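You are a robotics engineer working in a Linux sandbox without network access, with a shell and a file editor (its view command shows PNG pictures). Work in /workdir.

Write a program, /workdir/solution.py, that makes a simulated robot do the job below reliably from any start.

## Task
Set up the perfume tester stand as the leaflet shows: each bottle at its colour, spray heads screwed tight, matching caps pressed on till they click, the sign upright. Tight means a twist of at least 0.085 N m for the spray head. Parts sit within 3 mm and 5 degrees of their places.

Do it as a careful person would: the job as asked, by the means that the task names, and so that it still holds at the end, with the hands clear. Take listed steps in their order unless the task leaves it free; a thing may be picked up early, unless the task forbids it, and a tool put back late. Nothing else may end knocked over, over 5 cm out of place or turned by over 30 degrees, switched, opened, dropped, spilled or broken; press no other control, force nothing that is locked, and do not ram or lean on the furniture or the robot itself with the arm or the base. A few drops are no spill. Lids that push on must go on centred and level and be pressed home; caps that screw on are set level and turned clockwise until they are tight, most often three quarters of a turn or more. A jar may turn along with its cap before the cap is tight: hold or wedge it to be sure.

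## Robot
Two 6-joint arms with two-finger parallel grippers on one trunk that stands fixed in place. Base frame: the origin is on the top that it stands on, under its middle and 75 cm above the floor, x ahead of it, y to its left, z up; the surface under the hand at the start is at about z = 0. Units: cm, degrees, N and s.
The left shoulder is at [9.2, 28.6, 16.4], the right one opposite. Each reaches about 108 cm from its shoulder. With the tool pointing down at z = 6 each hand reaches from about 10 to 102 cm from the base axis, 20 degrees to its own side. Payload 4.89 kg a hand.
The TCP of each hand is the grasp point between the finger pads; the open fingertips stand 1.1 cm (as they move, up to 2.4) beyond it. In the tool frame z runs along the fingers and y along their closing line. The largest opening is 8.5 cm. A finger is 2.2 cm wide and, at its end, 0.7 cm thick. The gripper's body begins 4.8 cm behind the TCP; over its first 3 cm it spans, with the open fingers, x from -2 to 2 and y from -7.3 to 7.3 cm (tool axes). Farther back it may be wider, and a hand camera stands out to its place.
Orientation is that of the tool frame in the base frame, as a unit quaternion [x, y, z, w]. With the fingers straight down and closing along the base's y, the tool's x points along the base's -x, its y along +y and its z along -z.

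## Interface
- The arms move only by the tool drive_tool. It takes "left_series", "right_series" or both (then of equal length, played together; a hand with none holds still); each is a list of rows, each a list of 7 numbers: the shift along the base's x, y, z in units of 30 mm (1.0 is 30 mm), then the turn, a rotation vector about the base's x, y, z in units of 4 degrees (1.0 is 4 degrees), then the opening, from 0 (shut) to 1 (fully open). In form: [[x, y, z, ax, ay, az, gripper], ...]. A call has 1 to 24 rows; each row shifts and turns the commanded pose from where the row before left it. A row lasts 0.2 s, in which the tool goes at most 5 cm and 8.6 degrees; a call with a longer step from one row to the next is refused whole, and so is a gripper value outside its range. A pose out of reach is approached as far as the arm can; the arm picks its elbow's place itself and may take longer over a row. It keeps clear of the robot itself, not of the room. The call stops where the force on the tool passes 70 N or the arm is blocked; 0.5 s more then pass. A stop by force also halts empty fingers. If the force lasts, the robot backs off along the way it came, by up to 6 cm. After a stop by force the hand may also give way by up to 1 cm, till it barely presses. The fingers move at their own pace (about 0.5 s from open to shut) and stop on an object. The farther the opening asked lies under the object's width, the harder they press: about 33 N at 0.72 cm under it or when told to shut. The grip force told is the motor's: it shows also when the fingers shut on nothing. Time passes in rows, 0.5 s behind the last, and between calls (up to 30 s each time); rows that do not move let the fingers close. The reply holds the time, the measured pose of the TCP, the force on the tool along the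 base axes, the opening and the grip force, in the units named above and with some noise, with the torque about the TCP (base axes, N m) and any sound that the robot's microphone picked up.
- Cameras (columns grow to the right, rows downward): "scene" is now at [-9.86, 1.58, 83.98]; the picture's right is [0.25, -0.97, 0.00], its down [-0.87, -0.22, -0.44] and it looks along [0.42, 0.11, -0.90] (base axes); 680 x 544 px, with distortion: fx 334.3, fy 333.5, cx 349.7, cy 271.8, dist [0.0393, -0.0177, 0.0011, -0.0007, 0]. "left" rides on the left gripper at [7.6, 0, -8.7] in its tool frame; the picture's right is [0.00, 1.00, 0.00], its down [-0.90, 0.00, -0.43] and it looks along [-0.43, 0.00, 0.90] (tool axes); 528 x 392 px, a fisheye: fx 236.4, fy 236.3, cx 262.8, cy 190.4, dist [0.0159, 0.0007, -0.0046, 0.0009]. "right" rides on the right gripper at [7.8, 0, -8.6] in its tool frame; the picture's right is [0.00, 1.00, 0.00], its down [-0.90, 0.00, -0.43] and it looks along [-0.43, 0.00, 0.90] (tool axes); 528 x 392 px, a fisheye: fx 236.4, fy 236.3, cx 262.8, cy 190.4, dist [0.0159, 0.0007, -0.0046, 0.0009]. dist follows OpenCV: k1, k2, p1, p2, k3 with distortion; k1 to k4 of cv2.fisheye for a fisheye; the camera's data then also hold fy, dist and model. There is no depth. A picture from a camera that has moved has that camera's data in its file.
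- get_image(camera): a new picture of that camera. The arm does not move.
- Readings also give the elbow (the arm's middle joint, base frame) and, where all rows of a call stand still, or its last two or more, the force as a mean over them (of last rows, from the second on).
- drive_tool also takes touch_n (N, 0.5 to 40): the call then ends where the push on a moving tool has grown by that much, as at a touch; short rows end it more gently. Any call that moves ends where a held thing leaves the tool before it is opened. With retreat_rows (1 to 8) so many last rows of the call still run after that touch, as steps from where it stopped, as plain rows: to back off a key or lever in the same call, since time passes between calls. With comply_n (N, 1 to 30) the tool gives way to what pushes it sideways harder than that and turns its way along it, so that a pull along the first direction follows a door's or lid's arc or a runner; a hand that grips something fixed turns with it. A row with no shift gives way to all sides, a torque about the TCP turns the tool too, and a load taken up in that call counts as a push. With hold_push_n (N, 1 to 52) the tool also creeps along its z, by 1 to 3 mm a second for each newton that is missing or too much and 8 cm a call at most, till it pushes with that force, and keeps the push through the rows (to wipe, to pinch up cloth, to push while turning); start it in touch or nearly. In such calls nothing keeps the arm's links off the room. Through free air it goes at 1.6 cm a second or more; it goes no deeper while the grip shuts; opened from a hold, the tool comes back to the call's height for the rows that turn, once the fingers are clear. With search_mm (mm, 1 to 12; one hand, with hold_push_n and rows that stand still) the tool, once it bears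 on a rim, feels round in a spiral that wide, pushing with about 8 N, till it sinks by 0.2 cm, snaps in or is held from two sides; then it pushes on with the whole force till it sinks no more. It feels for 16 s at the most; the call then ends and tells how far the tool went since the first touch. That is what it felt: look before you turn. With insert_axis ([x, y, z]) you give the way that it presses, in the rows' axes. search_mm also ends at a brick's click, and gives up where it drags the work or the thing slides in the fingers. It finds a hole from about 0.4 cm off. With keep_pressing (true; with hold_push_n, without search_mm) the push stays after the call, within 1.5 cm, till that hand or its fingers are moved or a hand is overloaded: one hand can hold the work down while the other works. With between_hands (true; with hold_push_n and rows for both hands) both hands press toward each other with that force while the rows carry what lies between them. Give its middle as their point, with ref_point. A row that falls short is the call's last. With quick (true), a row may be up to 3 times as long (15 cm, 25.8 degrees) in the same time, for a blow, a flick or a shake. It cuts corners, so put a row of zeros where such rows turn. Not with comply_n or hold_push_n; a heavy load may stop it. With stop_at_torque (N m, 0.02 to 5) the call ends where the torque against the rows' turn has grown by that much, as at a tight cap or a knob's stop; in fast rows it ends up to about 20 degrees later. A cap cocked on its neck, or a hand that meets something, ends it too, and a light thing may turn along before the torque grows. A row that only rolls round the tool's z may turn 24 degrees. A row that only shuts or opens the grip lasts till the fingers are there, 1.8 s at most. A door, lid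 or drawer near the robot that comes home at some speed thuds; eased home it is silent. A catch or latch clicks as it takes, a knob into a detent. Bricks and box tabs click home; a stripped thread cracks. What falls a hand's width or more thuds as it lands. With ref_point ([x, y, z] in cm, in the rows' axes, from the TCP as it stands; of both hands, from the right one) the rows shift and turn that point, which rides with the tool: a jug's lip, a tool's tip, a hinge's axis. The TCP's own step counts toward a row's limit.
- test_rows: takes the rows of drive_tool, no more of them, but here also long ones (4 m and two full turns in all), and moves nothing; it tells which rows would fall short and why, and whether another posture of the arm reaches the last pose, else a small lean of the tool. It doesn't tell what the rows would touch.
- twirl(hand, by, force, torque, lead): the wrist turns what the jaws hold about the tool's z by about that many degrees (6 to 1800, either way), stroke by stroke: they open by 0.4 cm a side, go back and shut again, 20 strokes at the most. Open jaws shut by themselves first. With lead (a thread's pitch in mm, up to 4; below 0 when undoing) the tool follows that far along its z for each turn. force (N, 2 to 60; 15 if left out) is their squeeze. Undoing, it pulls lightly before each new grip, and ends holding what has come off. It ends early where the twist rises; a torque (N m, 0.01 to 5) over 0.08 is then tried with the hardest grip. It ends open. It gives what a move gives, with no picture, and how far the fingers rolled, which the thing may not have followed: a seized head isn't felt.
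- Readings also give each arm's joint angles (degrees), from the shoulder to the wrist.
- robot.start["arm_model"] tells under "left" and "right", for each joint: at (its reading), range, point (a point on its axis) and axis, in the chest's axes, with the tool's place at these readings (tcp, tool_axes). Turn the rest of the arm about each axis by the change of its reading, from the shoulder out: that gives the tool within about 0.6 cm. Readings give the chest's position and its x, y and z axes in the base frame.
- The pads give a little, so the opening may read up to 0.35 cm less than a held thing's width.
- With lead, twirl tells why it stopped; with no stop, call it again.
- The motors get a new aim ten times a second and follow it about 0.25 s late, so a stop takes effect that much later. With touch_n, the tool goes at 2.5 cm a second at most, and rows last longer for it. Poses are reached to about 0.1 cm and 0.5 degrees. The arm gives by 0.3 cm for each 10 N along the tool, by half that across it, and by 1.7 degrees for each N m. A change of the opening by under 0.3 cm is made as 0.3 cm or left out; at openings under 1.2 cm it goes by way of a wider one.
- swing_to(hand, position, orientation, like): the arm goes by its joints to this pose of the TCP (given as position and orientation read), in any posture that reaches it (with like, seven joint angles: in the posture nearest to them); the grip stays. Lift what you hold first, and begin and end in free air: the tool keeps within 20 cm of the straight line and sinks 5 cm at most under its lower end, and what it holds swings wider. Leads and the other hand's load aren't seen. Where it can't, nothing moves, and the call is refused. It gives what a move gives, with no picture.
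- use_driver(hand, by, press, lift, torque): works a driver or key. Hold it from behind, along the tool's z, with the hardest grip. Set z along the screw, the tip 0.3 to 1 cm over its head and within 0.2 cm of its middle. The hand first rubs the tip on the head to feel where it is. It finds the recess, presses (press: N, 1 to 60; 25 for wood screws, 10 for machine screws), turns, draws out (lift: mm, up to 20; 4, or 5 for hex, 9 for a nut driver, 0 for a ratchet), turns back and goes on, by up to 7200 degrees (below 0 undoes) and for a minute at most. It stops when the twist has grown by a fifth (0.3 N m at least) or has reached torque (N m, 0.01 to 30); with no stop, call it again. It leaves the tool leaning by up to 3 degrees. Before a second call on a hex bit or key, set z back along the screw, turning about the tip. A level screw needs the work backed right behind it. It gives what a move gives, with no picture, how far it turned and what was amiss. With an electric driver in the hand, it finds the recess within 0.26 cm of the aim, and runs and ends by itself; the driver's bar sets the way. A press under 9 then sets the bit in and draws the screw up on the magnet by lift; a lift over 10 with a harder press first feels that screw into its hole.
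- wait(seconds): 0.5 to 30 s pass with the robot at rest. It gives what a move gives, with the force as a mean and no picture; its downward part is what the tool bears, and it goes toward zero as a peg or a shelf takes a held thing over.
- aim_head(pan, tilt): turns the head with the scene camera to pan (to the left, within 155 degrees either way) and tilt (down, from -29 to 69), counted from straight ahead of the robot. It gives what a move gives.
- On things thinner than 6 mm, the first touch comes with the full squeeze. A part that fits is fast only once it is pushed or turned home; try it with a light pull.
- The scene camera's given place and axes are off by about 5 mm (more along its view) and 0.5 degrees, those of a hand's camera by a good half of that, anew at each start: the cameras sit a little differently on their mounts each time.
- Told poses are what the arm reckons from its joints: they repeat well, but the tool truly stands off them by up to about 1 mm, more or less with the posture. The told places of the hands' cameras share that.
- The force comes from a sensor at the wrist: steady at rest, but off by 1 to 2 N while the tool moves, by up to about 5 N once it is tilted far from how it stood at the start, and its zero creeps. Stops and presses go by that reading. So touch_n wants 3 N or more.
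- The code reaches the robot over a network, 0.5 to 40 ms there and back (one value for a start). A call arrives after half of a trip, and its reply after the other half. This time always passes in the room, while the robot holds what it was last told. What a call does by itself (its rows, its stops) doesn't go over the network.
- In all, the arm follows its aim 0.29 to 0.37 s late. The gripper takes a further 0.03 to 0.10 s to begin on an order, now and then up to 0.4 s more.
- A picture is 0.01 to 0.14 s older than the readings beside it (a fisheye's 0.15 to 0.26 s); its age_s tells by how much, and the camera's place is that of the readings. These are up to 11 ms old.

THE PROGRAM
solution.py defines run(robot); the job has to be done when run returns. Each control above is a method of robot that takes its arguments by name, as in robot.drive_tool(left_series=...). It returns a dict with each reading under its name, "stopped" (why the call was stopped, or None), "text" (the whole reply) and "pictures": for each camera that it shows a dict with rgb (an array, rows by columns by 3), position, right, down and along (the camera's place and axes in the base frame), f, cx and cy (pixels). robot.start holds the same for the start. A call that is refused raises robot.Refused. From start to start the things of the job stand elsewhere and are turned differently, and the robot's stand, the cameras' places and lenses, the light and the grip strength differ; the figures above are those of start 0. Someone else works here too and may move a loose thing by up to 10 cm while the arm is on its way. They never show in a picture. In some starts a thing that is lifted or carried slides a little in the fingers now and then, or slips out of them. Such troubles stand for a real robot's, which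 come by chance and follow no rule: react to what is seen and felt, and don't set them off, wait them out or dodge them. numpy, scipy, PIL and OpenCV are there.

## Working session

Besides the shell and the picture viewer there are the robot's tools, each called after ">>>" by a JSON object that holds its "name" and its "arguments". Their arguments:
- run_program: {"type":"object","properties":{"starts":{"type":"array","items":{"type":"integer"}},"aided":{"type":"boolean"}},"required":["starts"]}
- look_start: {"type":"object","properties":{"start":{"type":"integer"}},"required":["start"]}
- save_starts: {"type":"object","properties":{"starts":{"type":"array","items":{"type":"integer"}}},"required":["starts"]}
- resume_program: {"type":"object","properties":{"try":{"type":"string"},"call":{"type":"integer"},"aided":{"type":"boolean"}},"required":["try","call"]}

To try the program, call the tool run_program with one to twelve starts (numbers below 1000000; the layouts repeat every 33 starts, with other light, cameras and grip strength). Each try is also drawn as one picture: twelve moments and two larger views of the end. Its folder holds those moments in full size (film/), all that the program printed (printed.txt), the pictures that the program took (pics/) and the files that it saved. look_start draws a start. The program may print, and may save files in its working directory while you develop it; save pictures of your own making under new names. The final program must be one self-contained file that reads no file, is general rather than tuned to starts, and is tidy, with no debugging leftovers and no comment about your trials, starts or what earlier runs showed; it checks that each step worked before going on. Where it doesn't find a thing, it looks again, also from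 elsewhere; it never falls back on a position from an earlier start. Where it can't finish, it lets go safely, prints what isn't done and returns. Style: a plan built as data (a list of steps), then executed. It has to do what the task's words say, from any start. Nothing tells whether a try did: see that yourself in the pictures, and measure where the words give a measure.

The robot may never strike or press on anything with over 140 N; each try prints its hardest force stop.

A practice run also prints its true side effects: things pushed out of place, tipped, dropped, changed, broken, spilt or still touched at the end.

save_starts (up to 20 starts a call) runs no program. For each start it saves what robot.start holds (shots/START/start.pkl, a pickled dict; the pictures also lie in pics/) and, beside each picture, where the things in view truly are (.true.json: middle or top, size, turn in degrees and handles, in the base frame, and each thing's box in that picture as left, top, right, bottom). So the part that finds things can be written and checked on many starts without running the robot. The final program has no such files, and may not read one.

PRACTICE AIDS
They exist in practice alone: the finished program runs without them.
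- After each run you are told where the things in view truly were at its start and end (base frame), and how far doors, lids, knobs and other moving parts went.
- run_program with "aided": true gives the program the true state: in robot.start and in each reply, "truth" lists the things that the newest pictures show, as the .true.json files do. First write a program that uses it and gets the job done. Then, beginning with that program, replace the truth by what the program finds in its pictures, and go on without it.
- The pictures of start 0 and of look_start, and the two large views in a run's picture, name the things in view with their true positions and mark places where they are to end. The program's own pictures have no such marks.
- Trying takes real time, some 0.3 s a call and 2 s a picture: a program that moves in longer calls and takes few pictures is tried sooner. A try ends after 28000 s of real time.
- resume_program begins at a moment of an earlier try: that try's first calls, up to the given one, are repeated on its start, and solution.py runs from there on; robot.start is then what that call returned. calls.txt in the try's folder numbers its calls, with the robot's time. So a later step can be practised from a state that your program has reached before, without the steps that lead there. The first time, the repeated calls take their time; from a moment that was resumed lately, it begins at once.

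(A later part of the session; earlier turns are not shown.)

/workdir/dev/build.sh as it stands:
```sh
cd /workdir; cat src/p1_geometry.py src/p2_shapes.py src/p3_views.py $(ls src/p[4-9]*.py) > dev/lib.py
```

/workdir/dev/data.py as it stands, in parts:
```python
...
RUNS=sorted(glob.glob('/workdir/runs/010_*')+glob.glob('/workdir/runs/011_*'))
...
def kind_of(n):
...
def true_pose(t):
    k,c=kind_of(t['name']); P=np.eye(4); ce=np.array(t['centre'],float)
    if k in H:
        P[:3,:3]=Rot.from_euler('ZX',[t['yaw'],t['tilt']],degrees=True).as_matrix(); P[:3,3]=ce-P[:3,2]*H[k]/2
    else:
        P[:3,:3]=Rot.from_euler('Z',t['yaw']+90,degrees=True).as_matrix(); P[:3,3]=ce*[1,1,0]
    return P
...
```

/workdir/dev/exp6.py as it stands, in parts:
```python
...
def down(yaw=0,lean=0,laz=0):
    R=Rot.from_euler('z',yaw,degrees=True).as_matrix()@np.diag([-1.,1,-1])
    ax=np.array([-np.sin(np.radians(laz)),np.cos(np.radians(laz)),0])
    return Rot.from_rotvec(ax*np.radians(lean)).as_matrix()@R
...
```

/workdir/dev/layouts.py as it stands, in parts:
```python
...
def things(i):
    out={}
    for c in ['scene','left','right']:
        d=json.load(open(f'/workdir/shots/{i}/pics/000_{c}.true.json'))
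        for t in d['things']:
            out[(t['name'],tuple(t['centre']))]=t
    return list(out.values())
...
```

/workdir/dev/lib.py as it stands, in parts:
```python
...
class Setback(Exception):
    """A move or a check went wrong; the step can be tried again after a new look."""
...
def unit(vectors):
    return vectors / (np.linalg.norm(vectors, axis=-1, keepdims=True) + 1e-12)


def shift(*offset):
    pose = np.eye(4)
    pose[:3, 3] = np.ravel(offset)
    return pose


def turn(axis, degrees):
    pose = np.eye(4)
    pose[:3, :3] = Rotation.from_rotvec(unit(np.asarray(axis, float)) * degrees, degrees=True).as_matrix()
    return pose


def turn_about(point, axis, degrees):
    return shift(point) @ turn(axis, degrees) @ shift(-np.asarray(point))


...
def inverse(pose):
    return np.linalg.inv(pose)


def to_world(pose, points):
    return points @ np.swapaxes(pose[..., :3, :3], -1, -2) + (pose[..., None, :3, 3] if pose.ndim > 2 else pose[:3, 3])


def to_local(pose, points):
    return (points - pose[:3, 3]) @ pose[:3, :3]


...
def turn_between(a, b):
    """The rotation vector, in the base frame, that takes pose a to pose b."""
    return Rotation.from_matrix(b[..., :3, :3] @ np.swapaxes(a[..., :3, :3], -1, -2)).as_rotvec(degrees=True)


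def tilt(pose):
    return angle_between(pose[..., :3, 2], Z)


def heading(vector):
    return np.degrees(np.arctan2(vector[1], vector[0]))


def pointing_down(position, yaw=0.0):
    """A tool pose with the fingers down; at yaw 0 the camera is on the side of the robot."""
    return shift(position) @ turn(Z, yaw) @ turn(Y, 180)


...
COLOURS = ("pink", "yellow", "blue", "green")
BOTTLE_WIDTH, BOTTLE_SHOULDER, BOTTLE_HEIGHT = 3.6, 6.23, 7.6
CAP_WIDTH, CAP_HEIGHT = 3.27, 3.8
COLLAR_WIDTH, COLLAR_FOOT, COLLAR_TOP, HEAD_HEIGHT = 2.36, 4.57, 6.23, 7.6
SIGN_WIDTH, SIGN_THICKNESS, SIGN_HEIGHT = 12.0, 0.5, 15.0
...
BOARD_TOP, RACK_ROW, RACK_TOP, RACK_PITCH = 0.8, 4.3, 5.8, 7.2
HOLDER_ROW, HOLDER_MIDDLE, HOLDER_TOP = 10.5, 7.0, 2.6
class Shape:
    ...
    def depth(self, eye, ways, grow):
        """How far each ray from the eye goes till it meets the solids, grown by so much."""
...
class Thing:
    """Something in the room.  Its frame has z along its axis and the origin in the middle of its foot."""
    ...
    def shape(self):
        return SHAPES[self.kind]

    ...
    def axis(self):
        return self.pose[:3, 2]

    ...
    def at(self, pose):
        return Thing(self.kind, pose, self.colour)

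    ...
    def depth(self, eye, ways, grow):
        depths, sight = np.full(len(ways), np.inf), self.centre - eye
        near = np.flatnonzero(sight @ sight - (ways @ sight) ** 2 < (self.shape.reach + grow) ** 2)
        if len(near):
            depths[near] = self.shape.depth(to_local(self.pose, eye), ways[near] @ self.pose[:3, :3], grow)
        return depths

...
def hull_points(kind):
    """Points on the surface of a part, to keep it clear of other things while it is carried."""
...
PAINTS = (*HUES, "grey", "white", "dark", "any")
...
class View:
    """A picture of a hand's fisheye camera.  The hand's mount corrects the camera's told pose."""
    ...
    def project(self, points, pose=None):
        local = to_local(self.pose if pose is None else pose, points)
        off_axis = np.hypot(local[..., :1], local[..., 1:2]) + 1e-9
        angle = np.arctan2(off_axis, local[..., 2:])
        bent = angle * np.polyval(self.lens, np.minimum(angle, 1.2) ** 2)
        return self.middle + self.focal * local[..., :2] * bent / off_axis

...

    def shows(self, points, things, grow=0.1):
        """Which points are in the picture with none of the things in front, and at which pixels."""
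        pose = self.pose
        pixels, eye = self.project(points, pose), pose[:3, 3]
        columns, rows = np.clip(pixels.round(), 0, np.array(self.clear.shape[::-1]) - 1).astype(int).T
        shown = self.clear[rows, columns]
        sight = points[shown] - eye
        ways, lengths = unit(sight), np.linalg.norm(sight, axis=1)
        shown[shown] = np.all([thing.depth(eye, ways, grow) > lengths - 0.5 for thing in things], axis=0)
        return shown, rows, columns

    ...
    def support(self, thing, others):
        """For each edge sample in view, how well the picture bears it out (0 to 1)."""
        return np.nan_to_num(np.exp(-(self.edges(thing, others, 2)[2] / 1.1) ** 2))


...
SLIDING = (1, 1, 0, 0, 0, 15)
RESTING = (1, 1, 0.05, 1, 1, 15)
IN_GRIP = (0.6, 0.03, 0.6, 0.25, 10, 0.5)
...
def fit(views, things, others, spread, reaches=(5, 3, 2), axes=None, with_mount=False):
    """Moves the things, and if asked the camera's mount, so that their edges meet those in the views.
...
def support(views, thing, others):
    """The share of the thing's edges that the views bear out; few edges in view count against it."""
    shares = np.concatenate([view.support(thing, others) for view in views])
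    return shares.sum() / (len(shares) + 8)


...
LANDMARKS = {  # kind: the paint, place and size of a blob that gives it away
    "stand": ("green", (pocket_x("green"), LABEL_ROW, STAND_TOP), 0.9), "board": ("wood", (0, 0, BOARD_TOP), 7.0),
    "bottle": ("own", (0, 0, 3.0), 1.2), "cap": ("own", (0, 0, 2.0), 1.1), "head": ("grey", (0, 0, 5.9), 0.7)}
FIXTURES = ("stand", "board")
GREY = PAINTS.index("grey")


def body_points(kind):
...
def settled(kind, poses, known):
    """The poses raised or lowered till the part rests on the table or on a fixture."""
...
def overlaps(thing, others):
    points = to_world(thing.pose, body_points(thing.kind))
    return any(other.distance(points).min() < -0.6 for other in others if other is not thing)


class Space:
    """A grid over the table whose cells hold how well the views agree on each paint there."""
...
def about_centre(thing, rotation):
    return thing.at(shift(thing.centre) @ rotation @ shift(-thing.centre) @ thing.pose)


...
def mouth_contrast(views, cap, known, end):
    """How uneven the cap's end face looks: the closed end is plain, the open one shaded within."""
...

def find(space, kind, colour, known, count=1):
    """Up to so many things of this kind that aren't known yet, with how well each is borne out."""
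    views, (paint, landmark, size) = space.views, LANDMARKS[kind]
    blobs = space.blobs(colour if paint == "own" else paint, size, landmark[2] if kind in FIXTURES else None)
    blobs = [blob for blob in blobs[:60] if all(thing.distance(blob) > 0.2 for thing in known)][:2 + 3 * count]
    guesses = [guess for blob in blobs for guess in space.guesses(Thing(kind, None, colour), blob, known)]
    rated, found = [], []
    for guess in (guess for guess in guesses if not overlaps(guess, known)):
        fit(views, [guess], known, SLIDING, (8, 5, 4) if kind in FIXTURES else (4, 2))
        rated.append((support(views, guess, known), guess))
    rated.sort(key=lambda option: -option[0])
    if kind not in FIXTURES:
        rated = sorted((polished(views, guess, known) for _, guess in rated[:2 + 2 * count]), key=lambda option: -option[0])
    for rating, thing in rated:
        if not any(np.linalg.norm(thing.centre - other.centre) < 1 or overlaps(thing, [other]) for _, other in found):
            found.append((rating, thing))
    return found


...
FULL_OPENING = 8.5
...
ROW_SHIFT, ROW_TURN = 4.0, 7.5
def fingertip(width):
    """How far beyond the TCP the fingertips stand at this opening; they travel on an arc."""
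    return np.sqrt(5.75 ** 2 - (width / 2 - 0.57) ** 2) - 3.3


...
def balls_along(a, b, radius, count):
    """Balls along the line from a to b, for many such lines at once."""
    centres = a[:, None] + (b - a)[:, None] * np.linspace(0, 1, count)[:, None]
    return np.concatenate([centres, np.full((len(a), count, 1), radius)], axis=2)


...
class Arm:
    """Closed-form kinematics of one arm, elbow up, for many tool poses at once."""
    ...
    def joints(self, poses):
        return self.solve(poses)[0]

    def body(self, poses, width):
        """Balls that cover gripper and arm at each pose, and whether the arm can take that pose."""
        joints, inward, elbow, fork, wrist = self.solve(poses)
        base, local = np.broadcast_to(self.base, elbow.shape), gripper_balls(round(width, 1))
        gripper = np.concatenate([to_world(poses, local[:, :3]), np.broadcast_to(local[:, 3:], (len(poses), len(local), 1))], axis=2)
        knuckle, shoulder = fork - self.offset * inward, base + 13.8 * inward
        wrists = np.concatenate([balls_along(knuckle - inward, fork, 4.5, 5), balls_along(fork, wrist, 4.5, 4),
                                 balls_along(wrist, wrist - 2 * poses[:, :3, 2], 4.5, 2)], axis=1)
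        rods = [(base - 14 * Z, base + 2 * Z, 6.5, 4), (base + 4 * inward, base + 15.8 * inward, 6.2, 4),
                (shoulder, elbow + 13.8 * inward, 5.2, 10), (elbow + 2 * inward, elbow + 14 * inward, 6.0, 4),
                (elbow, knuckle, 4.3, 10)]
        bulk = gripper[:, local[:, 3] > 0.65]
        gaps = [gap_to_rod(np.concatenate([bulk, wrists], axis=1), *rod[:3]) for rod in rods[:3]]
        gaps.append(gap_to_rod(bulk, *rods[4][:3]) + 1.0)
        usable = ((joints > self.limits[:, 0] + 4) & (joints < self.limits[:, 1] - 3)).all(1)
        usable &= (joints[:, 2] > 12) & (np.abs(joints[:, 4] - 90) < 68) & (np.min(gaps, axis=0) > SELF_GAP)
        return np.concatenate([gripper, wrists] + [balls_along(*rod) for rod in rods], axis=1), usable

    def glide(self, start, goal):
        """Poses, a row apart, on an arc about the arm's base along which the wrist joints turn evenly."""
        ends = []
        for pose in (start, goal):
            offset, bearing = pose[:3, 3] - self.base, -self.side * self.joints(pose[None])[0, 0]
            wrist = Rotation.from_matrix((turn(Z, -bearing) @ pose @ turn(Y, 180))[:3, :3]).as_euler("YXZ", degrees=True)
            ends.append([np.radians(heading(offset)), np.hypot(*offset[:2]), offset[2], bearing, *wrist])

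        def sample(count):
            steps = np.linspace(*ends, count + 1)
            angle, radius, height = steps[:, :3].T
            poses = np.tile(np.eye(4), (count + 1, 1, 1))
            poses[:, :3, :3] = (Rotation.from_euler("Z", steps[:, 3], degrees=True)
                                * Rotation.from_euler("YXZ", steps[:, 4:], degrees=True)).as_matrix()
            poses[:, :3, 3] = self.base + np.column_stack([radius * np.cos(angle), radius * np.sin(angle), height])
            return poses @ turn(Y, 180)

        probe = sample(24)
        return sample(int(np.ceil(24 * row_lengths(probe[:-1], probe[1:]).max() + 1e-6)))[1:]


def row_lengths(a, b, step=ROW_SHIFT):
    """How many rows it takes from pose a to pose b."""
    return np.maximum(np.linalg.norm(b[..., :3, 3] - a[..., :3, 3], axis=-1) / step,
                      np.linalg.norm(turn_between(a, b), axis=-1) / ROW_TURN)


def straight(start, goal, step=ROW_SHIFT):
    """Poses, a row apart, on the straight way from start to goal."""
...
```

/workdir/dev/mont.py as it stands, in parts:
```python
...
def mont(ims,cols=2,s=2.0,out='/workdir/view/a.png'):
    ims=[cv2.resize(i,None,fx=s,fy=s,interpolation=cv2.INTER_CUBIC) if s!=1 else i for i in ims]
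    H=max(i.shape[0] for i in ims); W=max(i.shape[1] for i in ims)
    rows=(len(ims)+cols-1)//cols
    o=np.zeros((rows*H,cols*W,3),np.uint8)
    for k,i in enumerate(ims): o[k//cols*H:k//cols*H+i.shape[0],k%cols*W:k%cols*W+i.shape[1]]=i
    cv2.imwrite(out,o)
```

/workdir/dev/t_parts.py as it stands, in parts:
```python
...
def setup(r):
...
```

```bash
cd /workdir && python - <<'EOF'
p='/workdir/src/p5_arm.py'; s=open(p).read()
s=s.replace('''"""Balls that cover gripper and arm at each pose, and whether the arm can take that pose."""''','''"""For each pose: balls that cover gripper and wrist, balls that cover the rest, and whether it can be taken."""''')
s=s.replace("""        return np.concatenate([gripper, wrists] + [balls_along(*rod) for rod in rods], axis=1), usable
""","""        return np.concatenate([gripper, wrists], axis=1), np.concatenate([balls_along(*rod) for rod in rods], axis=1), usable
""")
a=s.index("    def glide("); b=s.index("def row_lengths")
s=s[:a]+'''    def glide(self, start, goal, curved):
        """Poses, a row apart, along which the wrist joints turn evenly: straight, or on an arc about the base."""
        ends = []
        for pose in (start, goal):
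            offset, bearing = pose[:3, 3] - self.base, -self.side * self.joints(pose[None])[0, 0]
            wrist = Rotation.from_matrix((turn(Z, -bearing) @ pose @ turn(Y, 180))[:3, :3]).as_euler("YXZ", degrees=True)
            ends.append([*offset, heading(offset), np.hypot(*offset[:2]), bearing - heading(offset), *wrist])

        def poses_along(count):
            x, y, z, angle, radius, lead, *wrist = np.linspace(*ends, count + 1).T
            if curved:
                x, y = radius * np.cos(np.radians(angle)), radius * np.sin(np.radians(angle))
            poses = np.tile(np.eye(4), (count + 1, 1, 1))
            poses[:, :3, :3] = (Rotation.from_euler("Z", heading((x, y)) + lead, degrees=True)
                                * Rotation.from_euler("YXZ", np.column_stack(wrist), degrees=True)).as_matrix()
            poses[:, :3, 3] = self.base + np.column_stack([x, y, z])
            return poses @ turn(Y, 180)

        probe = poses_along(24)
        return poses_along(int(np.ceil(24 * row_lengths(probe[:-1], probe[1:]).max() + 1e-6)))[1:]


'''+s[b:]
open(p,'w').write(s)

p='/workdir/src/p3_views.py'; s=open(p).read()
s=s.replace('''    def shows(self, points, things, grow=0.1):''','''    def cover(self, thing):
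        """Leaves out the pixels of a thing that rides with the hand."""
        outline = cv2.convexHull(self.project(to_world(thing.pose, hull_points(thing.kind))).astype(np.int32))
        self.clear &= cv2.fillConvexPoly(np.zeros(self.clear.shape, np.uint8), outline, 1) == 0

    def shows(self, points, things, grow=0.1):''')
open(p,'w').write(s)

p='/workdir/src/p4_finding.py'; s=open(p).read()
s=s.replace('''GREY = PAINTS.index("grey")
''','''GREY = PAINTS.index("grey")
ENOUGH_SUPPORT = {"stand": 0.38, "board": 0.4, "sign": 0.4, "bottle": 0.38, "cap": 0.48, "head": 0.47}
''')
s=s.replace('''def find(space, kind, colour, known, count=1):
    """Up to so many things of this kind that aren't known yet, with how well each is borne out."""''','''def right_way_round(views, cap, known):
    """The cap with its frame at its open end; an end that no view shows counts as halfway plain."""
    foot, top = (np.nan_to_num(mouth_contrast(views, cap, known, end), nan=0.13) for end in (0, 1))
    return cap if foot >= top else cap.at(cap.pose @ turn_about(cap.shape.centre, X, 180))


def find(space, kind, colour, known, count=1):
    """Up to so many things of this kind that aren't known yet, the best borne out first."""''')
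s=s.replace('''        if not any(np.linalg.norm(thing.centre - other.centre) < 1 or overlaps(thing, [other]) for _, other in found):
            found.append((rating, thing))
    return found
''','''        taken = any(np.linalg.norm(thing.centre - other.centre) < 1 or overlaps(thing, [other]) for other in found)
        if rating > ENOUGH_SUPPORT[kind] and len(found) < count and not taken:
            found.append(right_way_round(views, thing, known) if kind == "cap" else thing)
    return found


def holder_place(board, along=0.0, lean=0.0):
    """The pose of the sign in the board's holder."""
    return board.pose @ shift(HOLDER_ROW, HOLDER_MIDDLE + along, BOARD_TOP) @ turn(Y, lean) @ turn(Z, -90)


def find_sign(views, board, known):
    """The sign, if it stands in the holder."""
    signs = [Thing("sign", holder_place(board, along, lean)) for along, lean in product((0, -1.5, 1.5), (-4, 0, 4))]
    for sign in signs:
        fit(views, [sign], known, (0.3, 1, 0.1, 1, 4, 2), (6, 4, 3, 2), axes=board.pose)
    sign = max(signs, key=lambda sign: support(views, sign, known))
    return [sign] if support(views, sign, known) > ENOUGH_SUPPORT["sign"] else []
''')
open(p,'w').write(s)
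EOF
cat > src/p6_hand.py <<'EOF'
# ---------------------------------------------------------------------------------- hands

ROWS_PER_CALL = 22


def raised(pose, by):
    return shift(Z * by) @ pose


class Hand:
    """One arm with its gripper and camera: its last readings, and what it holds.

    The grip is the tool's pose in the frame of the load.
    """

    def __init__(self, robot, name):
        self.robot, self.name, self.arm = robot, name, Arm(name, robot.start)
        self.mount, self.calibrated = np.zeros(6), False
        self.opening, self.load, self.grip, self.held_width = FULL_OPENING, None, None, 0.0
        self.read(robot.start)
        self.eye = to_local(self.pose, np.array(robot.start["pictures"][name]["position"]))

    def read(self, reply):
        self.reply, self.width = reply, reply[f"{self.name}_width"]
        self.pose = shift(reply[f"{self.name}_position"])
        self.pose[:3, :3] = Rotation.from_quat(reply[f"{self.name}_orientation"]).as_matrix()
        if self.load is None:
            return
        load, load.pose = self.load, self.pose @ inverse(self.grip)
        if self.width < 0.2:
            self.load = None
            raise Setback(f"the {load} slipped out of the fingers")
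        if abs(self.width - self.held_width) > 0.3:
            self.held_width = self.width
            raise Setback(f"the {load} shifted in the fingers")

    def call(self, control, **arguments):
        """Runs one of the robot's controls; gives the reason why it stopped early, if it did."""
        try:
            self.read(getattr(self.robot, control)(**arguments))
        except self.robot.Refused as refusal:
            raise Setback(f"the robot refused a move: {refusal}") from refusal
        return self.reply["stopped"]

    def send(self, poses, **options):
        """Drives through the poses, a row each, from where the tool is."""
        before = np.concatenate([self.pose[None], poses[:-1]])
        rows = np.column_stack([(poses - before)[:, :3, 3] / 3, turn_between(before, poses) / 4,
                                np.full(len(poses), self.opening / FULL_OPENING)])
        return self.call("drive_tool", **{f"{self.name}_series": rows.tolist()}, **options)

    def stay(self, rows=2, **options):
        return self.send(np.repeat(self.pose[None], rows, axis=0), **options)

    def follow(self, poses, **options):
        """Drives along the poses and comes to rest; gives the reason why it stopped early, if it did."""
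        for first in range(0, len(poses), ROWS_PER_CALL):
            part = poses[first:first + ROWS_PER_CALL]
            stopped = self.send(np.concatenate([straight(self.pose, part[0]), part[1:], part[-1:]]), **options)
            if stopped:
                return stopped
            if row_lengths(self.pose, part[-1]) > 0.5:
                return "it fell short"
        return None

    def move(self, poses, **options):
        """Like follow, where any stop is a setback."""
        stopped = self.follow(poses, **options)
        if stopped:
            raise Setback(f"the {self.name} hand was stopped: {stopped}")

    def move_to(self, pose, step=ROW_SHIFT, **options):
        self.move(straight(self.pose, pose, step), **options)

    def feel_to(self, pose, force=4, step=0.3):
        """Goes slowly to the pose or till it touches something; gives how far short it ended."""
        self.follow(straight(self.pose, pose, step), touch_n=force)
        return np.linalg.norm(pose[:3, 3] - self.pose[:3, 3])

    def set_fingers(self, opening):
        self.opening = min(opening, FULL_OPENING)
        self.stay(1)

    def take(self, thing, grip, width):
        """Shuts the fingers on the thing and checks that they stop at its width."""
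        self.set_fingers(0)
        if abs(self.width - width) > 0.3:
            self.stay(3)
        if abs(self.width - width) > 0.3:
            found = self.width
            self.set_fingers(width + 1.2)
            raise Setback(f"the fingers shut to {found:.1f} cm on the {thing}")
        self.load, self.grip, self.held_width = thing, grip, self.width
        thing.pose = self.pose @ inverse(grip)

    def let_go(self):
        self.load = None
        self.set_fingers(self.held_width + 1.2)

    def look(self):
        return View(self.robot.get_image(camera=self.name)["pictures"][self.name], self)

    def check_grip(self, view, others):
        """Measures how the load really sits in the fingers."""
        load, pivot = self.load, self.pose[:3, 3] + self.pose[:3, 2] * 1.5
        options = []
        for sag, swing in ((0, 0), *product((0, 0.5, 1.0), (-12, 0, 12))):
            guess = load.at(raised(turn_about(pivot, self.pose[:3, 1], swing) @ load.pose, -sag))
            fit([view], [guess], others, IN_GRIP, (8, 5, 3, 2), axes=self.pose)
            options.append((support([view], guess, others), guess.pose))
            if options[0][0] > 0.55:
                break
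        rating, pose = max(options, key=lambda option: option[0])
        if rating < 0.25:
            raise Setback(f"the {load} doesn't sit in the fingers as it should")
        load.pose, self.grip = pose, inverse(pose) @ self.pose


EOF
cat > src/p7_scene.py <<'EOF'
# ---------------------------------------------------------------------------------- the scene

TRANSIT_GAP, LEAST_GAP, CLUTTER_HEIGHT = 2.0, 0.1, 28.0
PARKING = {"left": pointing_down((57, 33, 46)), "right": pointing_down((6, -82, 46), -110)}
SWEEPS = (  # x, y, z and backward lean of the tool for the pictures of a survey; the later ones look from elsewhere
    ((40, 40, 30, 22), (40, 24, 30, 22), (40, 8, 30, 22), (40, -12, 30, 22), (30, -12, 28, 0), (30, 12, 28, 0), (32, 36, 28, 0)),
    ((34, 46, 24, 22), (36, 32, 24, 10), (38, 17, 24, 22), (38, 1, 24, 10), (36, -20, 28, 10), (24, -16, 28, 22),
     (22, 2, 26, 22), (24, 18, 24, 22), (27, 30, 24, 12)))
WANTED = [("bottle", colour, 1) for colour in COLOURS] + [("cap", colour, 1) for colour in COLOURS] + [("head", None, 4)]


class TableMap:
    """Where the cloth was seen.  All else is clutter, taken as a steep hill of unknown height."""

    def __init__(self):
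        self.low = np.array([-6, -60, 0])
        self.cells = self.low + np.stack(np.meshgrid(np.arange(90), np.arange(140), [0], indexing="ij"), axis=-1)[:, :, 0]
        self.bare = np.zeros(self.cells.shape[:2], bool)
        self.room = np.full(self.bare.shape, -CLUTTER_HEIGHT)

    def covered_by(self, things, height, margin):
        return np.any([thing.distance(self.cells + Z * height) < margin for thing in things], axis=0)

    def add(self, views, things):
        points = self.cells.reshape(-1, 3)
        cloth, counts = np.zeros((2, len(points)))
        for view in views:
            shown, rows, columns = view.shows(points, things)
            cloth += shown * view.paints[PAINTS.index("cloth"), rows, columns]
            counts += shown
        bare = (cloth > 0.5 * counts).reshape(self.bare.shape) | self.covered_by(things, 0.4, 1.5)
        self.bare |= ndimage.binary_opening(ndimage.binary_closing(bare, iterations=2), iterations=2)
        edge = np.flatnonzero(self.bare.sum(0) > 10).max()
        free = self.bare.copy()
        free[:, edge - 2:edge + 12] |= self.bare[:, edge - 3:edge - 2] | ~self.bare[:, edge - 2:edge + 12]
        self.room = ndimage.distance_transform_edt(free) - ndimage.distance_transform_edt(~free)

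    def distance(self, points):
        room = ndimage.map_coordinates(self.room, np.moveaxis((points - self.low)[..., :2], -1, 0), order=1, mode="nearest")
        height = points[..., 2]
        return np.minimum(height, np.maximum(0.95 * (room + height / 3), height - CLUTTER_HEIGHT))

    def free_spots(self, things, count):
        """Level places with the most room around them, apart from each other."""
        board = self.covered_by([thing for thing in things if thing.kind == "board"], 0.4, 0)
        step = ndimage.binary_dilation(board) & ~ndimage.binary_erosion(board)
        room = ndimage.distance_transform_edt(self.bare & ~step & ~self.covered_by(things, 2.0, 0.8))
        room[(self.cells[..., 0] < 14) | (self.cells[..., 0] > 46)] = 0
        for _ in range(count):
            best = np.unravel_index(room.argmax(), room.shape)
            if room[best] < 3.5:
                return
            yield self.cells[best]
            room[np.linalg.norm(self.cells - self.cells[best], axis=2) < 8] = 0


class Scene:
    """All that is known of the room, and the moves through it that touch nothing."""

    def __init__(self, robot):
        self.hands = {name: Hand(robot, name) for name in PARKING}
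        self.things, self.table, self.mast = [], TableMap(), Thing("mast", np.eye(4))
        self.seated = {}  # (kind, colour of the place): the thing and its pose in the stand's frame
        self.freshly_surveyed = False

    def other(self, hand):
        return next(other for other in self.hands.values() if other is not hand)

    def all_of(self, kind, colour=None):
        return [thing for thing in self.things if thing.kind == kind and colour in (None, thing.colour)]

    def the(self, kind, colour=None):
        if not self.all_of(kind, colour):
            raise Setback(f"the {Thing(kind, None, colour)} is nowhere to be seen")
        return self.all_of(kind, colour)[0]

    def besides(self, *things):
        return [thing for thing in self.things if thing not in things]

    def loose(self, thing):
        fixed = [seated for seated, _ in self.seated.values()] + [hand.load for hand in self.hands.values()]
        return thing.kind not in FIXTURES and thing not in fixed

    def follow_stand(self):
        for thing, local in self.seated.values():
            thing.pose = self.the("stand").pose @ local

    # ------------------------------------------------------------------------------ keeping clear

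    def gaps(self, hand, poses, width, ignore=None, load=None):
        """For each tool pose, the least room around the arm; minus infinity where it can't go.

        The load is given as balls in the tool's frame.
        """
        near, links, usable = hand.arm.body(poses, width)
        gaps, poses, near, links = np.full(len(poses), -np.inf), poses[usable], near[usable], links[usable]
        near[..., 3] += 0.03 * np.maximum(np.linalg.norm(near[..., :3] - poses[:, None, :3, 3], axis=2) - 3, 0)
        bulk = np.concatenate([near[:, (near[:1, :, 3] > 1.5).any(0)], links], axis=1)
        if load is not None:
            near = np.concatenate([near, np.dstack([to_world(poses, load[:, :3]), np.tile(load[:, 3], (len(poses), 1))])], axis=1)
        centres = near[..., :3]
        room = np.minimum(self.table.distance(centres), self.mast.distance(centres))
        for thing in self.besides(ignore, hand.load):
            close = ((centres - thing.centre) ** 2).sum(2) < (thing.shape.reach + near[..., 3] + 2 * TRANSIT_GAP) ** 2
            room[close] = np.minimum(room[close], thing.distance(centres[close]))
        other = self.other(hand)
        theirs = np.concatenate(other.arm.body(other.pose[None], other.width)[:2], axis=1)[0]
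        theirs = np.vstack([theirs[theirs[:, 3] > 1.5], [*to_world(other.pose, -4 * Z), 8]])
        apart = np.linalg.norm(bulk[:, :, None, :3] - theirs[:, :3], axis=3) - bulk[..., 3:] - theirs[:, 3]
        gaps[usable] = np.min([(room - near[..., 3]).min(1), apart.min((1, 2)) - 1,
                               (self.mast.distance(links[..., :3]) - links[..., 3]).min(1) + TRANSIT_GAP], axis=0)
        return gaps

    def route(self, hand, goal, width):
        """The lowest clear way to the goal, as poses that rise, and poses that cross and come down."""
        start, load = hand.pose, None if hand.load is None else load_balls(hand.load.kind, hand.grip, hull_points)
        for height, curved in product(np.arange(min(start[2, 3], goal[2, 3]), 54, 3), (False, True)):
            first, last = (raised(pose, max(height - pose[2, 3], 0)) for pose in (start, goal))
            wide = max(width, hand.width)
            if self.gaps(hand, np.array([first, last]), wide, load=load).min() < TRANSIT_GAP:
                continue
            across = hand.arm.glide(first, last, curved)
            if (self.gaps(hand, across, wide, load=load).min() >= TRANSIT_GAP
                    and self.gaps(hand, straight(last, goal, 1.5), width, load=load).min() >= LEAST_GAP):
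                return straight(start, first), np.concatenate([across, across[-1:], straight(last, goal)])
        return None

    def go(self, hand, goals, opening=None):
        """Goes to the first of the goals that has a clear way; gives its number."""
        for number, goal in enumerate(goals):
            route = self.route(hand, goal, hand.width if opening is None else opening)
            if route is not None:
                if row_lengths(hand.pose, route[0][-1]) > 0.05:
                    hand.move(route[0])
                hand.opening = hand.opening if opening is None else opening
                hand.move(route[1])
                return number
        raise Setback(f"the {hand.name} hand has no clear way")

    def park(self, hand):
        if hand.load is None and row_lengths(hand.pose, PARKING[hand.name]) > 1:
            self.go(hand, [PARKING[hand.name]], FULL_OPENING)

    def bring_in(self, hand):
        """Gets the other hand out of the way and this one's camera ready."""
        self.park(self.other(hand))
        if not hand.calibrated:
            self.calibrate(hand, [])

    # ------------------------------------------------------------------------------ looking

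    def look_from(self, hand, poses):
        """Pictures from those of the poses, or from a little higher, that the hand can get to."""
        views = []
        for pose in poses:
            goals = [raised(pose, by) for by in (0, 4, 8, 14)]
            opening = FULL_OPENING if hand.load is None else None
            if any(self.route(hand, goal, opening or hand.width) for goal in goals):
                self.go(hand, goals, opening)
                views.append(hand.look())
                if hand.load is not None:
                    views[-1].cover(hand.load)
        if len(views) < 2:
            raise Setback(f"the {hand.name} hand has no clear way to look around")
        return views

    def look_at(self, hand, thing, then):
        """A close picture of the thing from where it shows best and the next pose is near."""
        poses = np.array([pointing_down(to_world(thing.pose, np.array(LANDMARKS[thing.kind][1])), yaw) @ turn(Y, lean) @ shift(-Z * distance)
                          for yaw, lean, distance in product(range(0, 360, 30), (-15, 0, 20), (7, 10, 14, 19))])
        poses = poses[self.gaps(hand, poses, FULL_OPENING) > TRANSIT_GAP]
        points, costs = to_world(thing.pose, hull_points(thing.kind)), []
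        for pose in poses:
            eye = to_world(pose, hand.eye)
            hidden = np.any([other.depth(eye, unit(points - eye), 0.1) < np.linalg.norm(points - eye, axis=1) - 0.5
                             for other in self.besides(thing)], axis=0)
            roll = np.ptp(np.nan_to_num(hand.arm.joints(np.array([pose, then]))[:, 5]))
            costs.append(hidden.mean() + 0.02 * np.linalg.norm(eye - thing.centre) + 0.0006 * roll)
        self.go(hand, poses[np.argsort(costs)[:12]], FULL_OPENING)
        return hand.look()

    def calibrate(self, hand, views):
        """Finds how the camera sits on its mount, from pictures of the stand with the wrist turned three ways."""
        stand = self.the("stand")
        middle = stand.pose[:3, 3]
        bearing = heading(middle - hand.arm.base) + 14 * hand.arm.side
        views = views + self.look_from(hand, [pointing_down(middle + Z * height, bearing + yaw) @ shift(-4 * X)
                                              for yaw, height in ((-90, 17), (0, 26), (90, 17))])
        others = self.besides(self.other(hand).load)
        if self.other(hand).calibrated:
            fit(views, [stand], others, (0.01, 0.01, 0, 0, 0, 0.02), (10, 8, 6, 4, 3, 2, 1.5), with_mount=True)
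        else:
            fit(views, [stand, self.the("board")], others, SLIDING, (8, 6, 4, 3, 2, 1.5), with_mount=True)
        if support(views[-3:], stand, others) < 0.5:
            hand.mount = np.zeros(6)
            raise Setback("the stand isn't where it was")
        hand.calibrated = True

    def missing(self):
        return [(kind, colour, count - len(self.all_of(kind, colour))) for kind, colour, count in WANTED
                if len(self.all_of(kind, colour)) < count]

    def survey(self, hand):
        """Checks all that is known and looks for all that isn't, from further places while something is missing."""
        self.park(self.other(hand))
        for sweep in SWEEPS:
            views = self.look_from(hand, [pointing_down(place) @ turn(Y, lean) for *place, lean in sweep])
            if self.update_fixtures(views):
                self.table.add(views, self.besides(hand.load))
                if not hand.calibrated:
                    self.calibrate(hand, views)
                self.update_parts(views)
                if not self.missing() and self.all_of("sign"):
                    break
        self.freshly_surveyed = True

    def update_fixtures(self, views):
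        others = self.besides(*(hand.load for hand in self.hands.values()))
        for kind in FIXTURES:
            for fixture in self.all_of(kind):
                fit(views, [fixture], others, SLIDING, (6, 4, 3, 2))
                if support(views, fixture, others) < 0.5:
                    self.things.remove(fixture)
            if not self.all_of(kind):
                found = find(Space(views, [], 0.8, 4), kind, None, [thing for thing in self.things if thing.kind in FIXTURES])
                if not found:
                    return False
                fit(views, found, [], SLIDING, (3, 2))
                self.things += found
        self.follow_stand()
        return True

    def update_parts(self, views):
        held = [hand.load for hand in self.hands.values()]
        for thing in filter(self.loose, list(self.things)):
            trial = thing.at(thing.pose)
            fit(views, [trial], self.besides(thing, *held), RESTING, (3, 2))
            if support(views, trial, self.besides(thing, *held)) > ENOUGH_SUPPORT[thing.kind] + 0.07:
                thing.pose = trial.pose
            else:
                self.things.remove(thing)
        if not self.all_of("sign"):
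            self.things += find_sign(views, self.the("board"), self.besides(*held))
        if self.missing():
            space = Space(views, self.besides(*held), 0.4, 11)
            for kind, colour, count in self.missing():
                self.things += find(space, kind, colour, self.besides(*held), count)


def load_balls(kind, grip, points_of, radius=0.0):
    """A part's points in the frame of a tool that holds it, as balls."""
    points = to_local(grip, points_of(kind))
    return np.column_stack([points, np.full(len(points), radius)])


EOF
cat > dev/hooks.py <<'EOF'

# ======== dev hooks (not part of the final program)
import pickle as _pk, time as _tm
_LOG=[]
def _fmt(t): return '%s(%.2f,%.2f,%.2f|%.0f)'%(t,*t.centre,tilt(t.pose))
def dump_scene(scene,name='scene.pkl',start=None):
    _pk.dump(dict(things=[(t.kind,t.colour,t.pose) for t in scene.things],bare=scene.table.bare,room=scene.table.room,mounts={k:h.mount for k,h in scene.hands.items()},
        poses={k:h.pose for k,h in scene.hands.items()},start={k:v for k,v in start.items() if k!='pictures'},eyes={k:start['pictures'][k]['position'] for k in scene.hands}),open(name,'wb'))
_look=Hand.look
def _logged_look(self):
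    r=self.robot.get_image(camera=self.name); pic=r['pictures'][self.name]
    _LOG.append((getattr(self,'tag',''),self.name,self.pose.copy(),self.width,pic,r.get('truth'),self.mount.copy(),
        [(t.kind,t.colour,t.pose.copy()) for t in _SCENE[0].things] if _SCENE else [],None if self.load is None else (self.load.kind,self.load.colour,self.load.pose.copy())))
    v=View(pic,self); v.number=len(_LOG)-1; v.truth=r.get('truth'); return v
Hand.look=_logged_look
_SCENE=[]
_init=Scene.__init__
def _scene_init(self,robot): _init(self,robot); _SCENE[:]=[self]
Scene.__init__=_scene_init
def save_log(robot): _pk.dump(({k:v for k,v in robot.start.items() if k!='pictures'},_LOG),open('log.pkl','wb'))
EOF
cat > dev/survey2.py <<'EOF'
def run(robot):
    s=Scene(robot); t0=_tm.time()
    try:
        s.survey(s.hands['left']); print('t',s.hands['left'].reply['time'],'views',len(_LOG),'missing',s.missing(),len(s.things),'wall %.0f'%(_tm.time()-t0))
        dump_scene(s,start=robot.start)
    finally: save_log(robot)
EOF
sh dev/build.sh; cat dev/lib.py dev/hooks.py dev/survey2.py > solution.py; python -c "import solution"
```

```text
(no output)
```

```bash
cd /workdir && python - <<'EOF'
p='/workdir/src/p7_scene.py'; s=open(p).read()
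s=s.replace("2.0, 0.1, 28.0","2.0, 0.1, 27.0")
s=s.replace("((40, 40, 30, 22), (40, 24, 30, 22), (40, 8, 30, 22), (40, -12, 30, 22), (30, -12, 28, 0), (30, 12, 28, 0), (32, 36, 28, 0)),",
"((40, 40, 30.5, 22), (40, 24, 30.5, 22), (40, 8, 30.5, 22), (40, -12, 30.5, 22), (30, -12, 30.5, 0), (30, 12, 30.5, 0),\n     (32, 36, 30.5, 0)),")
s=s.replace("""        free[:, edge - 2:edge + 12] |= self.bare[:, edge - 3:edge - 2] | ~self.bare[:, edge - 2:edge + 12]
""","""        free[:, edge - 2:edge + 12] = True  # the air beside the table's edge
""")
open(p,'w').write(s)
EOF
cat > src/p8_planner.py <<'EOF'
# ---------------------------------------------------------------------------------- grasps

FINGER_ROOM = 0.6
GRIP_PLACES = {  # kind: width, height of the grip point, and how far the fingertips go past it from above
    "bottle": (BOTTLE_WIDTH, 4.9, 0.8), "cap": (CAP_WIDTH, 2.5, 0.45), "head": (COLLAR_WIDTH, 5.3, 0.4)}
SEATING_LEAN = {"bottle": 15, "cap": 15, "head": 75, "sign": 0}
MOVE_COST, RIGHT_HAND_COST = 1.0, 1.5


@dataclass(eq=False)
class Grasp:
    """A tool pose in a part's frame.  The lean is that of the fingers from the part's axis."""
    pose: np.ndarray
    width: float
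    lean: float
    cost: float = 0.0

    @property
    def opening(self):
        return self.width + 2 * FINGER_ROOM


@lru_cache
def grasps(kind):
    if kind == "sign":
        return [Grasp(pointing_down((x, 0, SIGN_HEIGHT - 0.6), yaw), SIGN_THICKNESS, 0, abs(x) / 4)
                for x, yaw in product((0, -2, 2), (0, 180))]
    (width, height, depth), found = GRIP_PLACES[kind], []
    for lean in range(-165, 181, 15):
        sine, cosine = np.abs([np.sin(np.radians(lean)), np.cos(np.radians(lean))])
        above_table = (width / 2 - 0.28 - 1.1 * cosine) / max(sine, 1e-6)
        past = depth + 0.5 * sine if above_table < -0.15 else min(depth + 0.5 * sine, above_table)
        pose = shift(Z * height) @ turn(Y, 180 + lean) @ shift(Z * (past - fingertip(width)))
        found.append(Grasp(pose, width, abs(lean), 0.002 * abs(lean) + max(0.3 - past, 0)))
    if kind == "head":  # pinched end to end, where there is no room for a finger beside the collar
        length = HEAD_HEIGHT - COLLAR_FOOT
        for side, yaw, aside in product((0, 180), (0, -15, 15), (0, -0.4, 0.4)):
            pose = shift(Z * (COLLAR_FOOT + length / 2)) @ turn(X, 90) @ turn(Z, side + yaw) @ shift(aside, 0, -0.3 - fingertip(length))
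            found.append(Grasp(pose, length, 90, 0.6 + abs(yaw) / 20 + abs(aside)))
    return found


@lru_cache
def spins(kind):
    """The turns about its axis that leave a part as it was."""
    return np.array([turn(Z, angle) for angle in range(0, 360, {"bottle": 90, "cap": 15, "head": 7.5, "sign": 360}[kind])])


def way_out(pose):
    """The direction in which the fingers come to a part and leave with it."""
    return pose[:3, 2] if tilt(pose) < 30 else Z


def squared_up(thing):
    """The pose of a round part with its x level, so that one of its spins has level fingers."""
    level = np.cross(Z, thing.axis)
    if thing.kind in ("bottle", "sign") or np.linalg.norm(level) < 0.02:
        return thing.pose
    return thing.pose @ turn(Z, heading(level @ thing.pose[:3, :3]))


def grasp_costs(scene, hand, thing, pose, grasp):
    """The tool poses that hold the thing by this grasp when it is at the pose, and how awkward each is."""
    tools = pose @ spins(thing.kind) @ grasp.pose
    leans, closing = 180 - tilt(tools), np.abs(tools[:, 2, 1])
    costs = np.where((leans < 72) & (closing < 0.45), 0.008 * leans + closing, np.inf)
    load, roomiest = load_balls(thing.kind, grasp.pose, body_points, -0.5), np.ones(len(tools))
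    for height, width in ((0, grasp.opening), (0, grasp.width), (0.7, grasp.opening), (2, grasp.opening), (3.5, grasp.opening), (7, grasp.opening)):
        left = np.flatnonzero(costs < np.inf)
        if not len(left):
            break
        gaps = scene.gaps(hand, shift(way_out(pose) * height) @ tools[left], width, thing, load if height > 3 else None)
        costs[left[gaps < LEAST_GAP]] = np.inf
        roomiest[left] = np.minimum(roomiest[left], np.maximum(gaps, 0) + (height == 0))
    return tools, costs + 2 * (1 - roomiest) ** 2


def place_costs(scene, hand, thing, pose):
    """For each grasp, how awkward it is at best with the thing at this pose."""
    return np.array([grasp_costs(scene, hand, thing, pose, grasp)[1].min() for grasp in grasps(thing.kind)])


# ---------------------------------------------------------------------------------- planning

@dataclass
class Move:
    """The next move of a part: the cost of all its moves, and of each grasp from the destination on."""
    cost: float
    hand: Hand
    destination: np.ndarray
    onward: np.ndarray
    last: bool


def resting_places(scene, thing, count=5):
    """Poses in which the part could be put down on the way."""
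    turns = [turn(Z, yaw) @ turn(X, 90) for yaw in range(0, 360, 45)]
    if thing.kind != "head":
        turns = [np.eye(4), turn(Z, 45)][:1 + (thing.kind == "bottle")] + turns[::2]
    spots = scene.table.free_spots(scene.besides(thing), count)
    poses = np.array([shift(spot) @ turned @ shift(-thing.shape.centre) for spot in spots for turned in turns]).reshape(-1, 4, 4)
    return settled(thing.kind, poses, scene.things)


def plan_moves(scene, thing, seat, hands, most=3):
    """The first of the cheapest moves, so many at most, that bring the thing to its seat."""
    own = np.array([grasp.cost for grasp in grasps(thing.kind)])
    unfit = np.where([grasp.lean > SEATING_LEAN[thing.kind] for grasp in grasps(thing.kind)], np.inf, 0)

    def costs_at(pose):
        return np.array([place_costs(scene, hand, thing, pose) for hand in hands])

    moving = MOVE_COST + own + np.array([[RIGHT_HAND_COST * (hand.name == "right")] for hand in hands])
    start, places, onward = costs_at(squared_up(thing)), [seat], [moving + costs_at(seat) + unfit]
    if (start + onward[0]).min() > 2.2 * MOVE_COST and most > 1 and start.min() < np.inf:
        places += list(resting_places(scene, thing))
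        resting = [costs_at(place) for place in places[1:]]
        for _ in range(most - 1):
            best = np.min(onward, axis=0)
            onward = onward[:1] + [moving + costs + (costs + best).min() for costs in resting]
    totals = start + np.array(onward)
    place, number, _ = np.unravel_index(totals.argmin(), totals.shape)
    return Move(totals.min(), hands[number], places[place], onward[place][number], place == 0)


EOF
sed -i 's/for angle in range(0, 360, {"bottle": 90/for angle in np.arange(0, 360, {"bottle": 90/' src/p8_planner.py
sh dev/build.sh
cat > dev/offline.py <<'EOF'
import sys,time,pickle; sys.path.insert(0,'/workdir/dev')
from data import *; from lib import *; import layouts, lib
np.set_printoptions(linewidth=200,suppress=True,precision=2)
class FakeRobot:
    def __init__(s): s.start=pickle.load(open('/workdir/shots/0/start.pkl','rb'))
def base_scene():
    s=Scene(FakeRobot())
    for k,h in s.hands.items(): h.pose=PARKING[k]
    return s
def table_from(i):
    import os
    f='/workdir/dev/table%d.pkl'%i
    if not os.path.exists(f):
        from t_parts import setup
        T,V,known=setup(RUNS[i]); t=TableMap(); t.add(V[:-3],known); pickle.dump((t.bare,t.room),open(f,'wb'))
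    t=TableMap(); t.bare,t.room=pickle.load(open(f,'rb')); return t
def layout(i,flip=0):
    s=base_scene(); s.table=table_from(5)
    for t in layouts.things(i):
        k,c=kind_of(t['name'])
        if k in (None,'leaflet'): continue
        P=true_pose(t); th=Thing(k,P,c)
        if k=='sign': th.pose=holder_place(Thing('board',shift(30.5,24,0)),0,-4)
        if k in('head','cap','bottle') and t['tilt']>45 and flip: th=about_centre(th,turn(Z,180))
        if not any(o.kind==k and np.linalg.norm(o.centre-th.centre)<0.5 for o in s.things): s.things.append(th)
    if not s.all_of('board'): s.things.append(Thing('board',shift(30.5,24,0)))
    return s
if __name__=='__main__':
    import cv2; from mont import *
    ims=[]
    for i in (0,4,5,9):
        t=table_from(i); im=np.dstack([t.bare*120,(t.room>0)*120+t.bare*100,np.clip(-t.room*15,0,255)]).astype(np.uint8)[::-1,::-1]; ims.append(im)
    mont(ims,2,4)
EOF
python dev/offline.py; python - <<'EOF'
import sys; sys.path.insert(0,'/workdir/dev')
import layouts
print({(tuple(t['centre']),t['yaw']) for i in range(33) for t in layouts.things(i) if 'board' in t['name'] or 'leaflet' in t['name']})
EOF
```

```text
{((54.7, 15.5, 13.3), -91.0), ((55.2, 17.2, 13.3), -90.0), ((30.5, 24.0, 2.9), -90.0), ((56.2, 17.8, 13.3), -91.0), ((54.5, 16.6, 13.3), -91.0), ((56.0, 16.5, 13.3), -90.0), ((55.6, 14.9, 13.3), -88.0), ((55.8, 16.1, 13.3), -88.0), ((55.3, 14.7, 13.3), -87.0), ((55.3, 18.5, 13.3), -93.0), ((56.0, 15.0, 13.3), -90.0), ((55.2, 20.7, 13.3), -90.0), ((55.3, 17.6, 13.3), -91.0), ((54.7, 16.0, 13.3), -91.0), ((54.7, 17.2, 13.3), -89.0), ((55.6, 23.6, 13.3), -92.0), ((55.3, 14.8, 13.3), -92.0), ((56.0, 15.8, 13.3), -89.0), ((55.1, 16.6, 13.3), -92.0)}Traceback (most recent call last):
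  File "/workdir/dev/offline.py", line 32, in <module>
    t=table_from(i); im=np.dstack([t.bare*120,(t.room>0)*120+t.bare*100,np.clip(-t.room*15,0,255)]).astype(np.uint8)[::-1,::-1]; ims.append(im)
  File "/workdir/dev/offline.py", line 15, in table_from
    T,V,known=setup(RUNS[i]); t=TableMap(); t.add(V[:-3],known); pickle.dump((t.bare,t.room),open(f,'wb'))
              ~~~~~^^^^^^^^^
  File "/workdir/dev/t_parts.py", line 5, in setup
    for k in FIXTURES: known.append(find(sp,k,None,known)[0])
                                    ~~~~^^^^^^^^^^^^^^^^^
  File "/workdir/dev/t_find.py", line 7, in find
    for r,t in F: t.rating=r
        ^^^
TypeError: cannot unpack non-iterable Thing object
```

View /workdir/view/a.png

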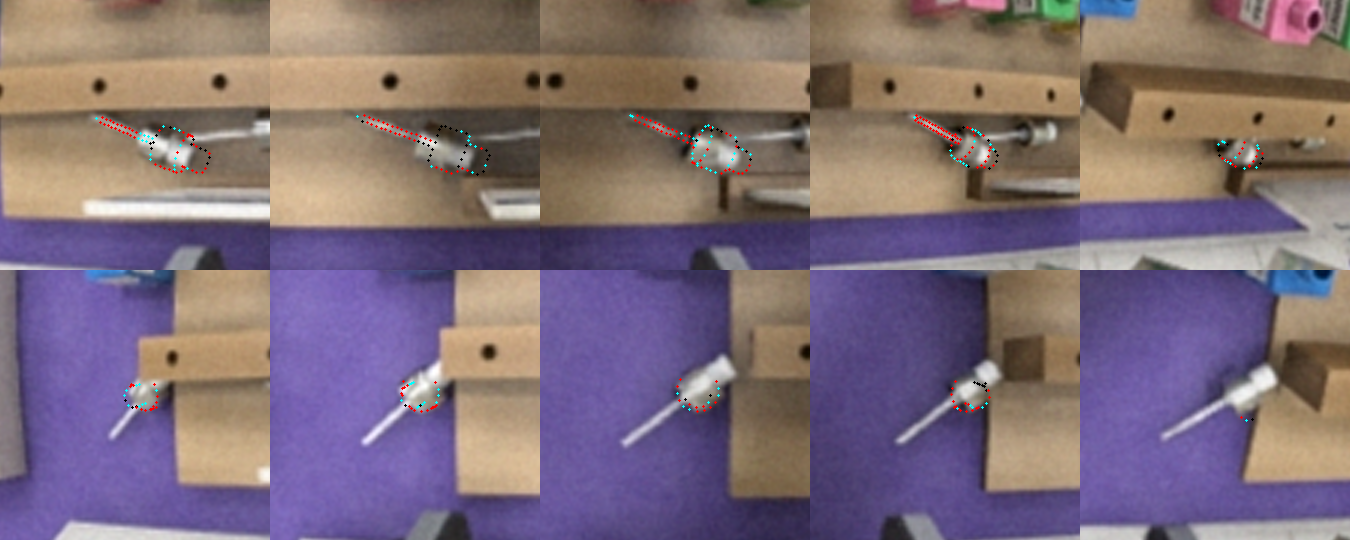

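```bash
cd /workdir && python - <<'EOF'
p='/workdir/dev/t_find.py'; s=open(p).read()
s=s.replace("""    for r,t in F: t.rating=r
    return [t for _,t in F]""","""    for t in F: t.rating=support(a[0].views,t,a[3])
    return F""")
open(p,'w').write(s)
EOF
python dev/offline.py
```

```text
(no output)
```

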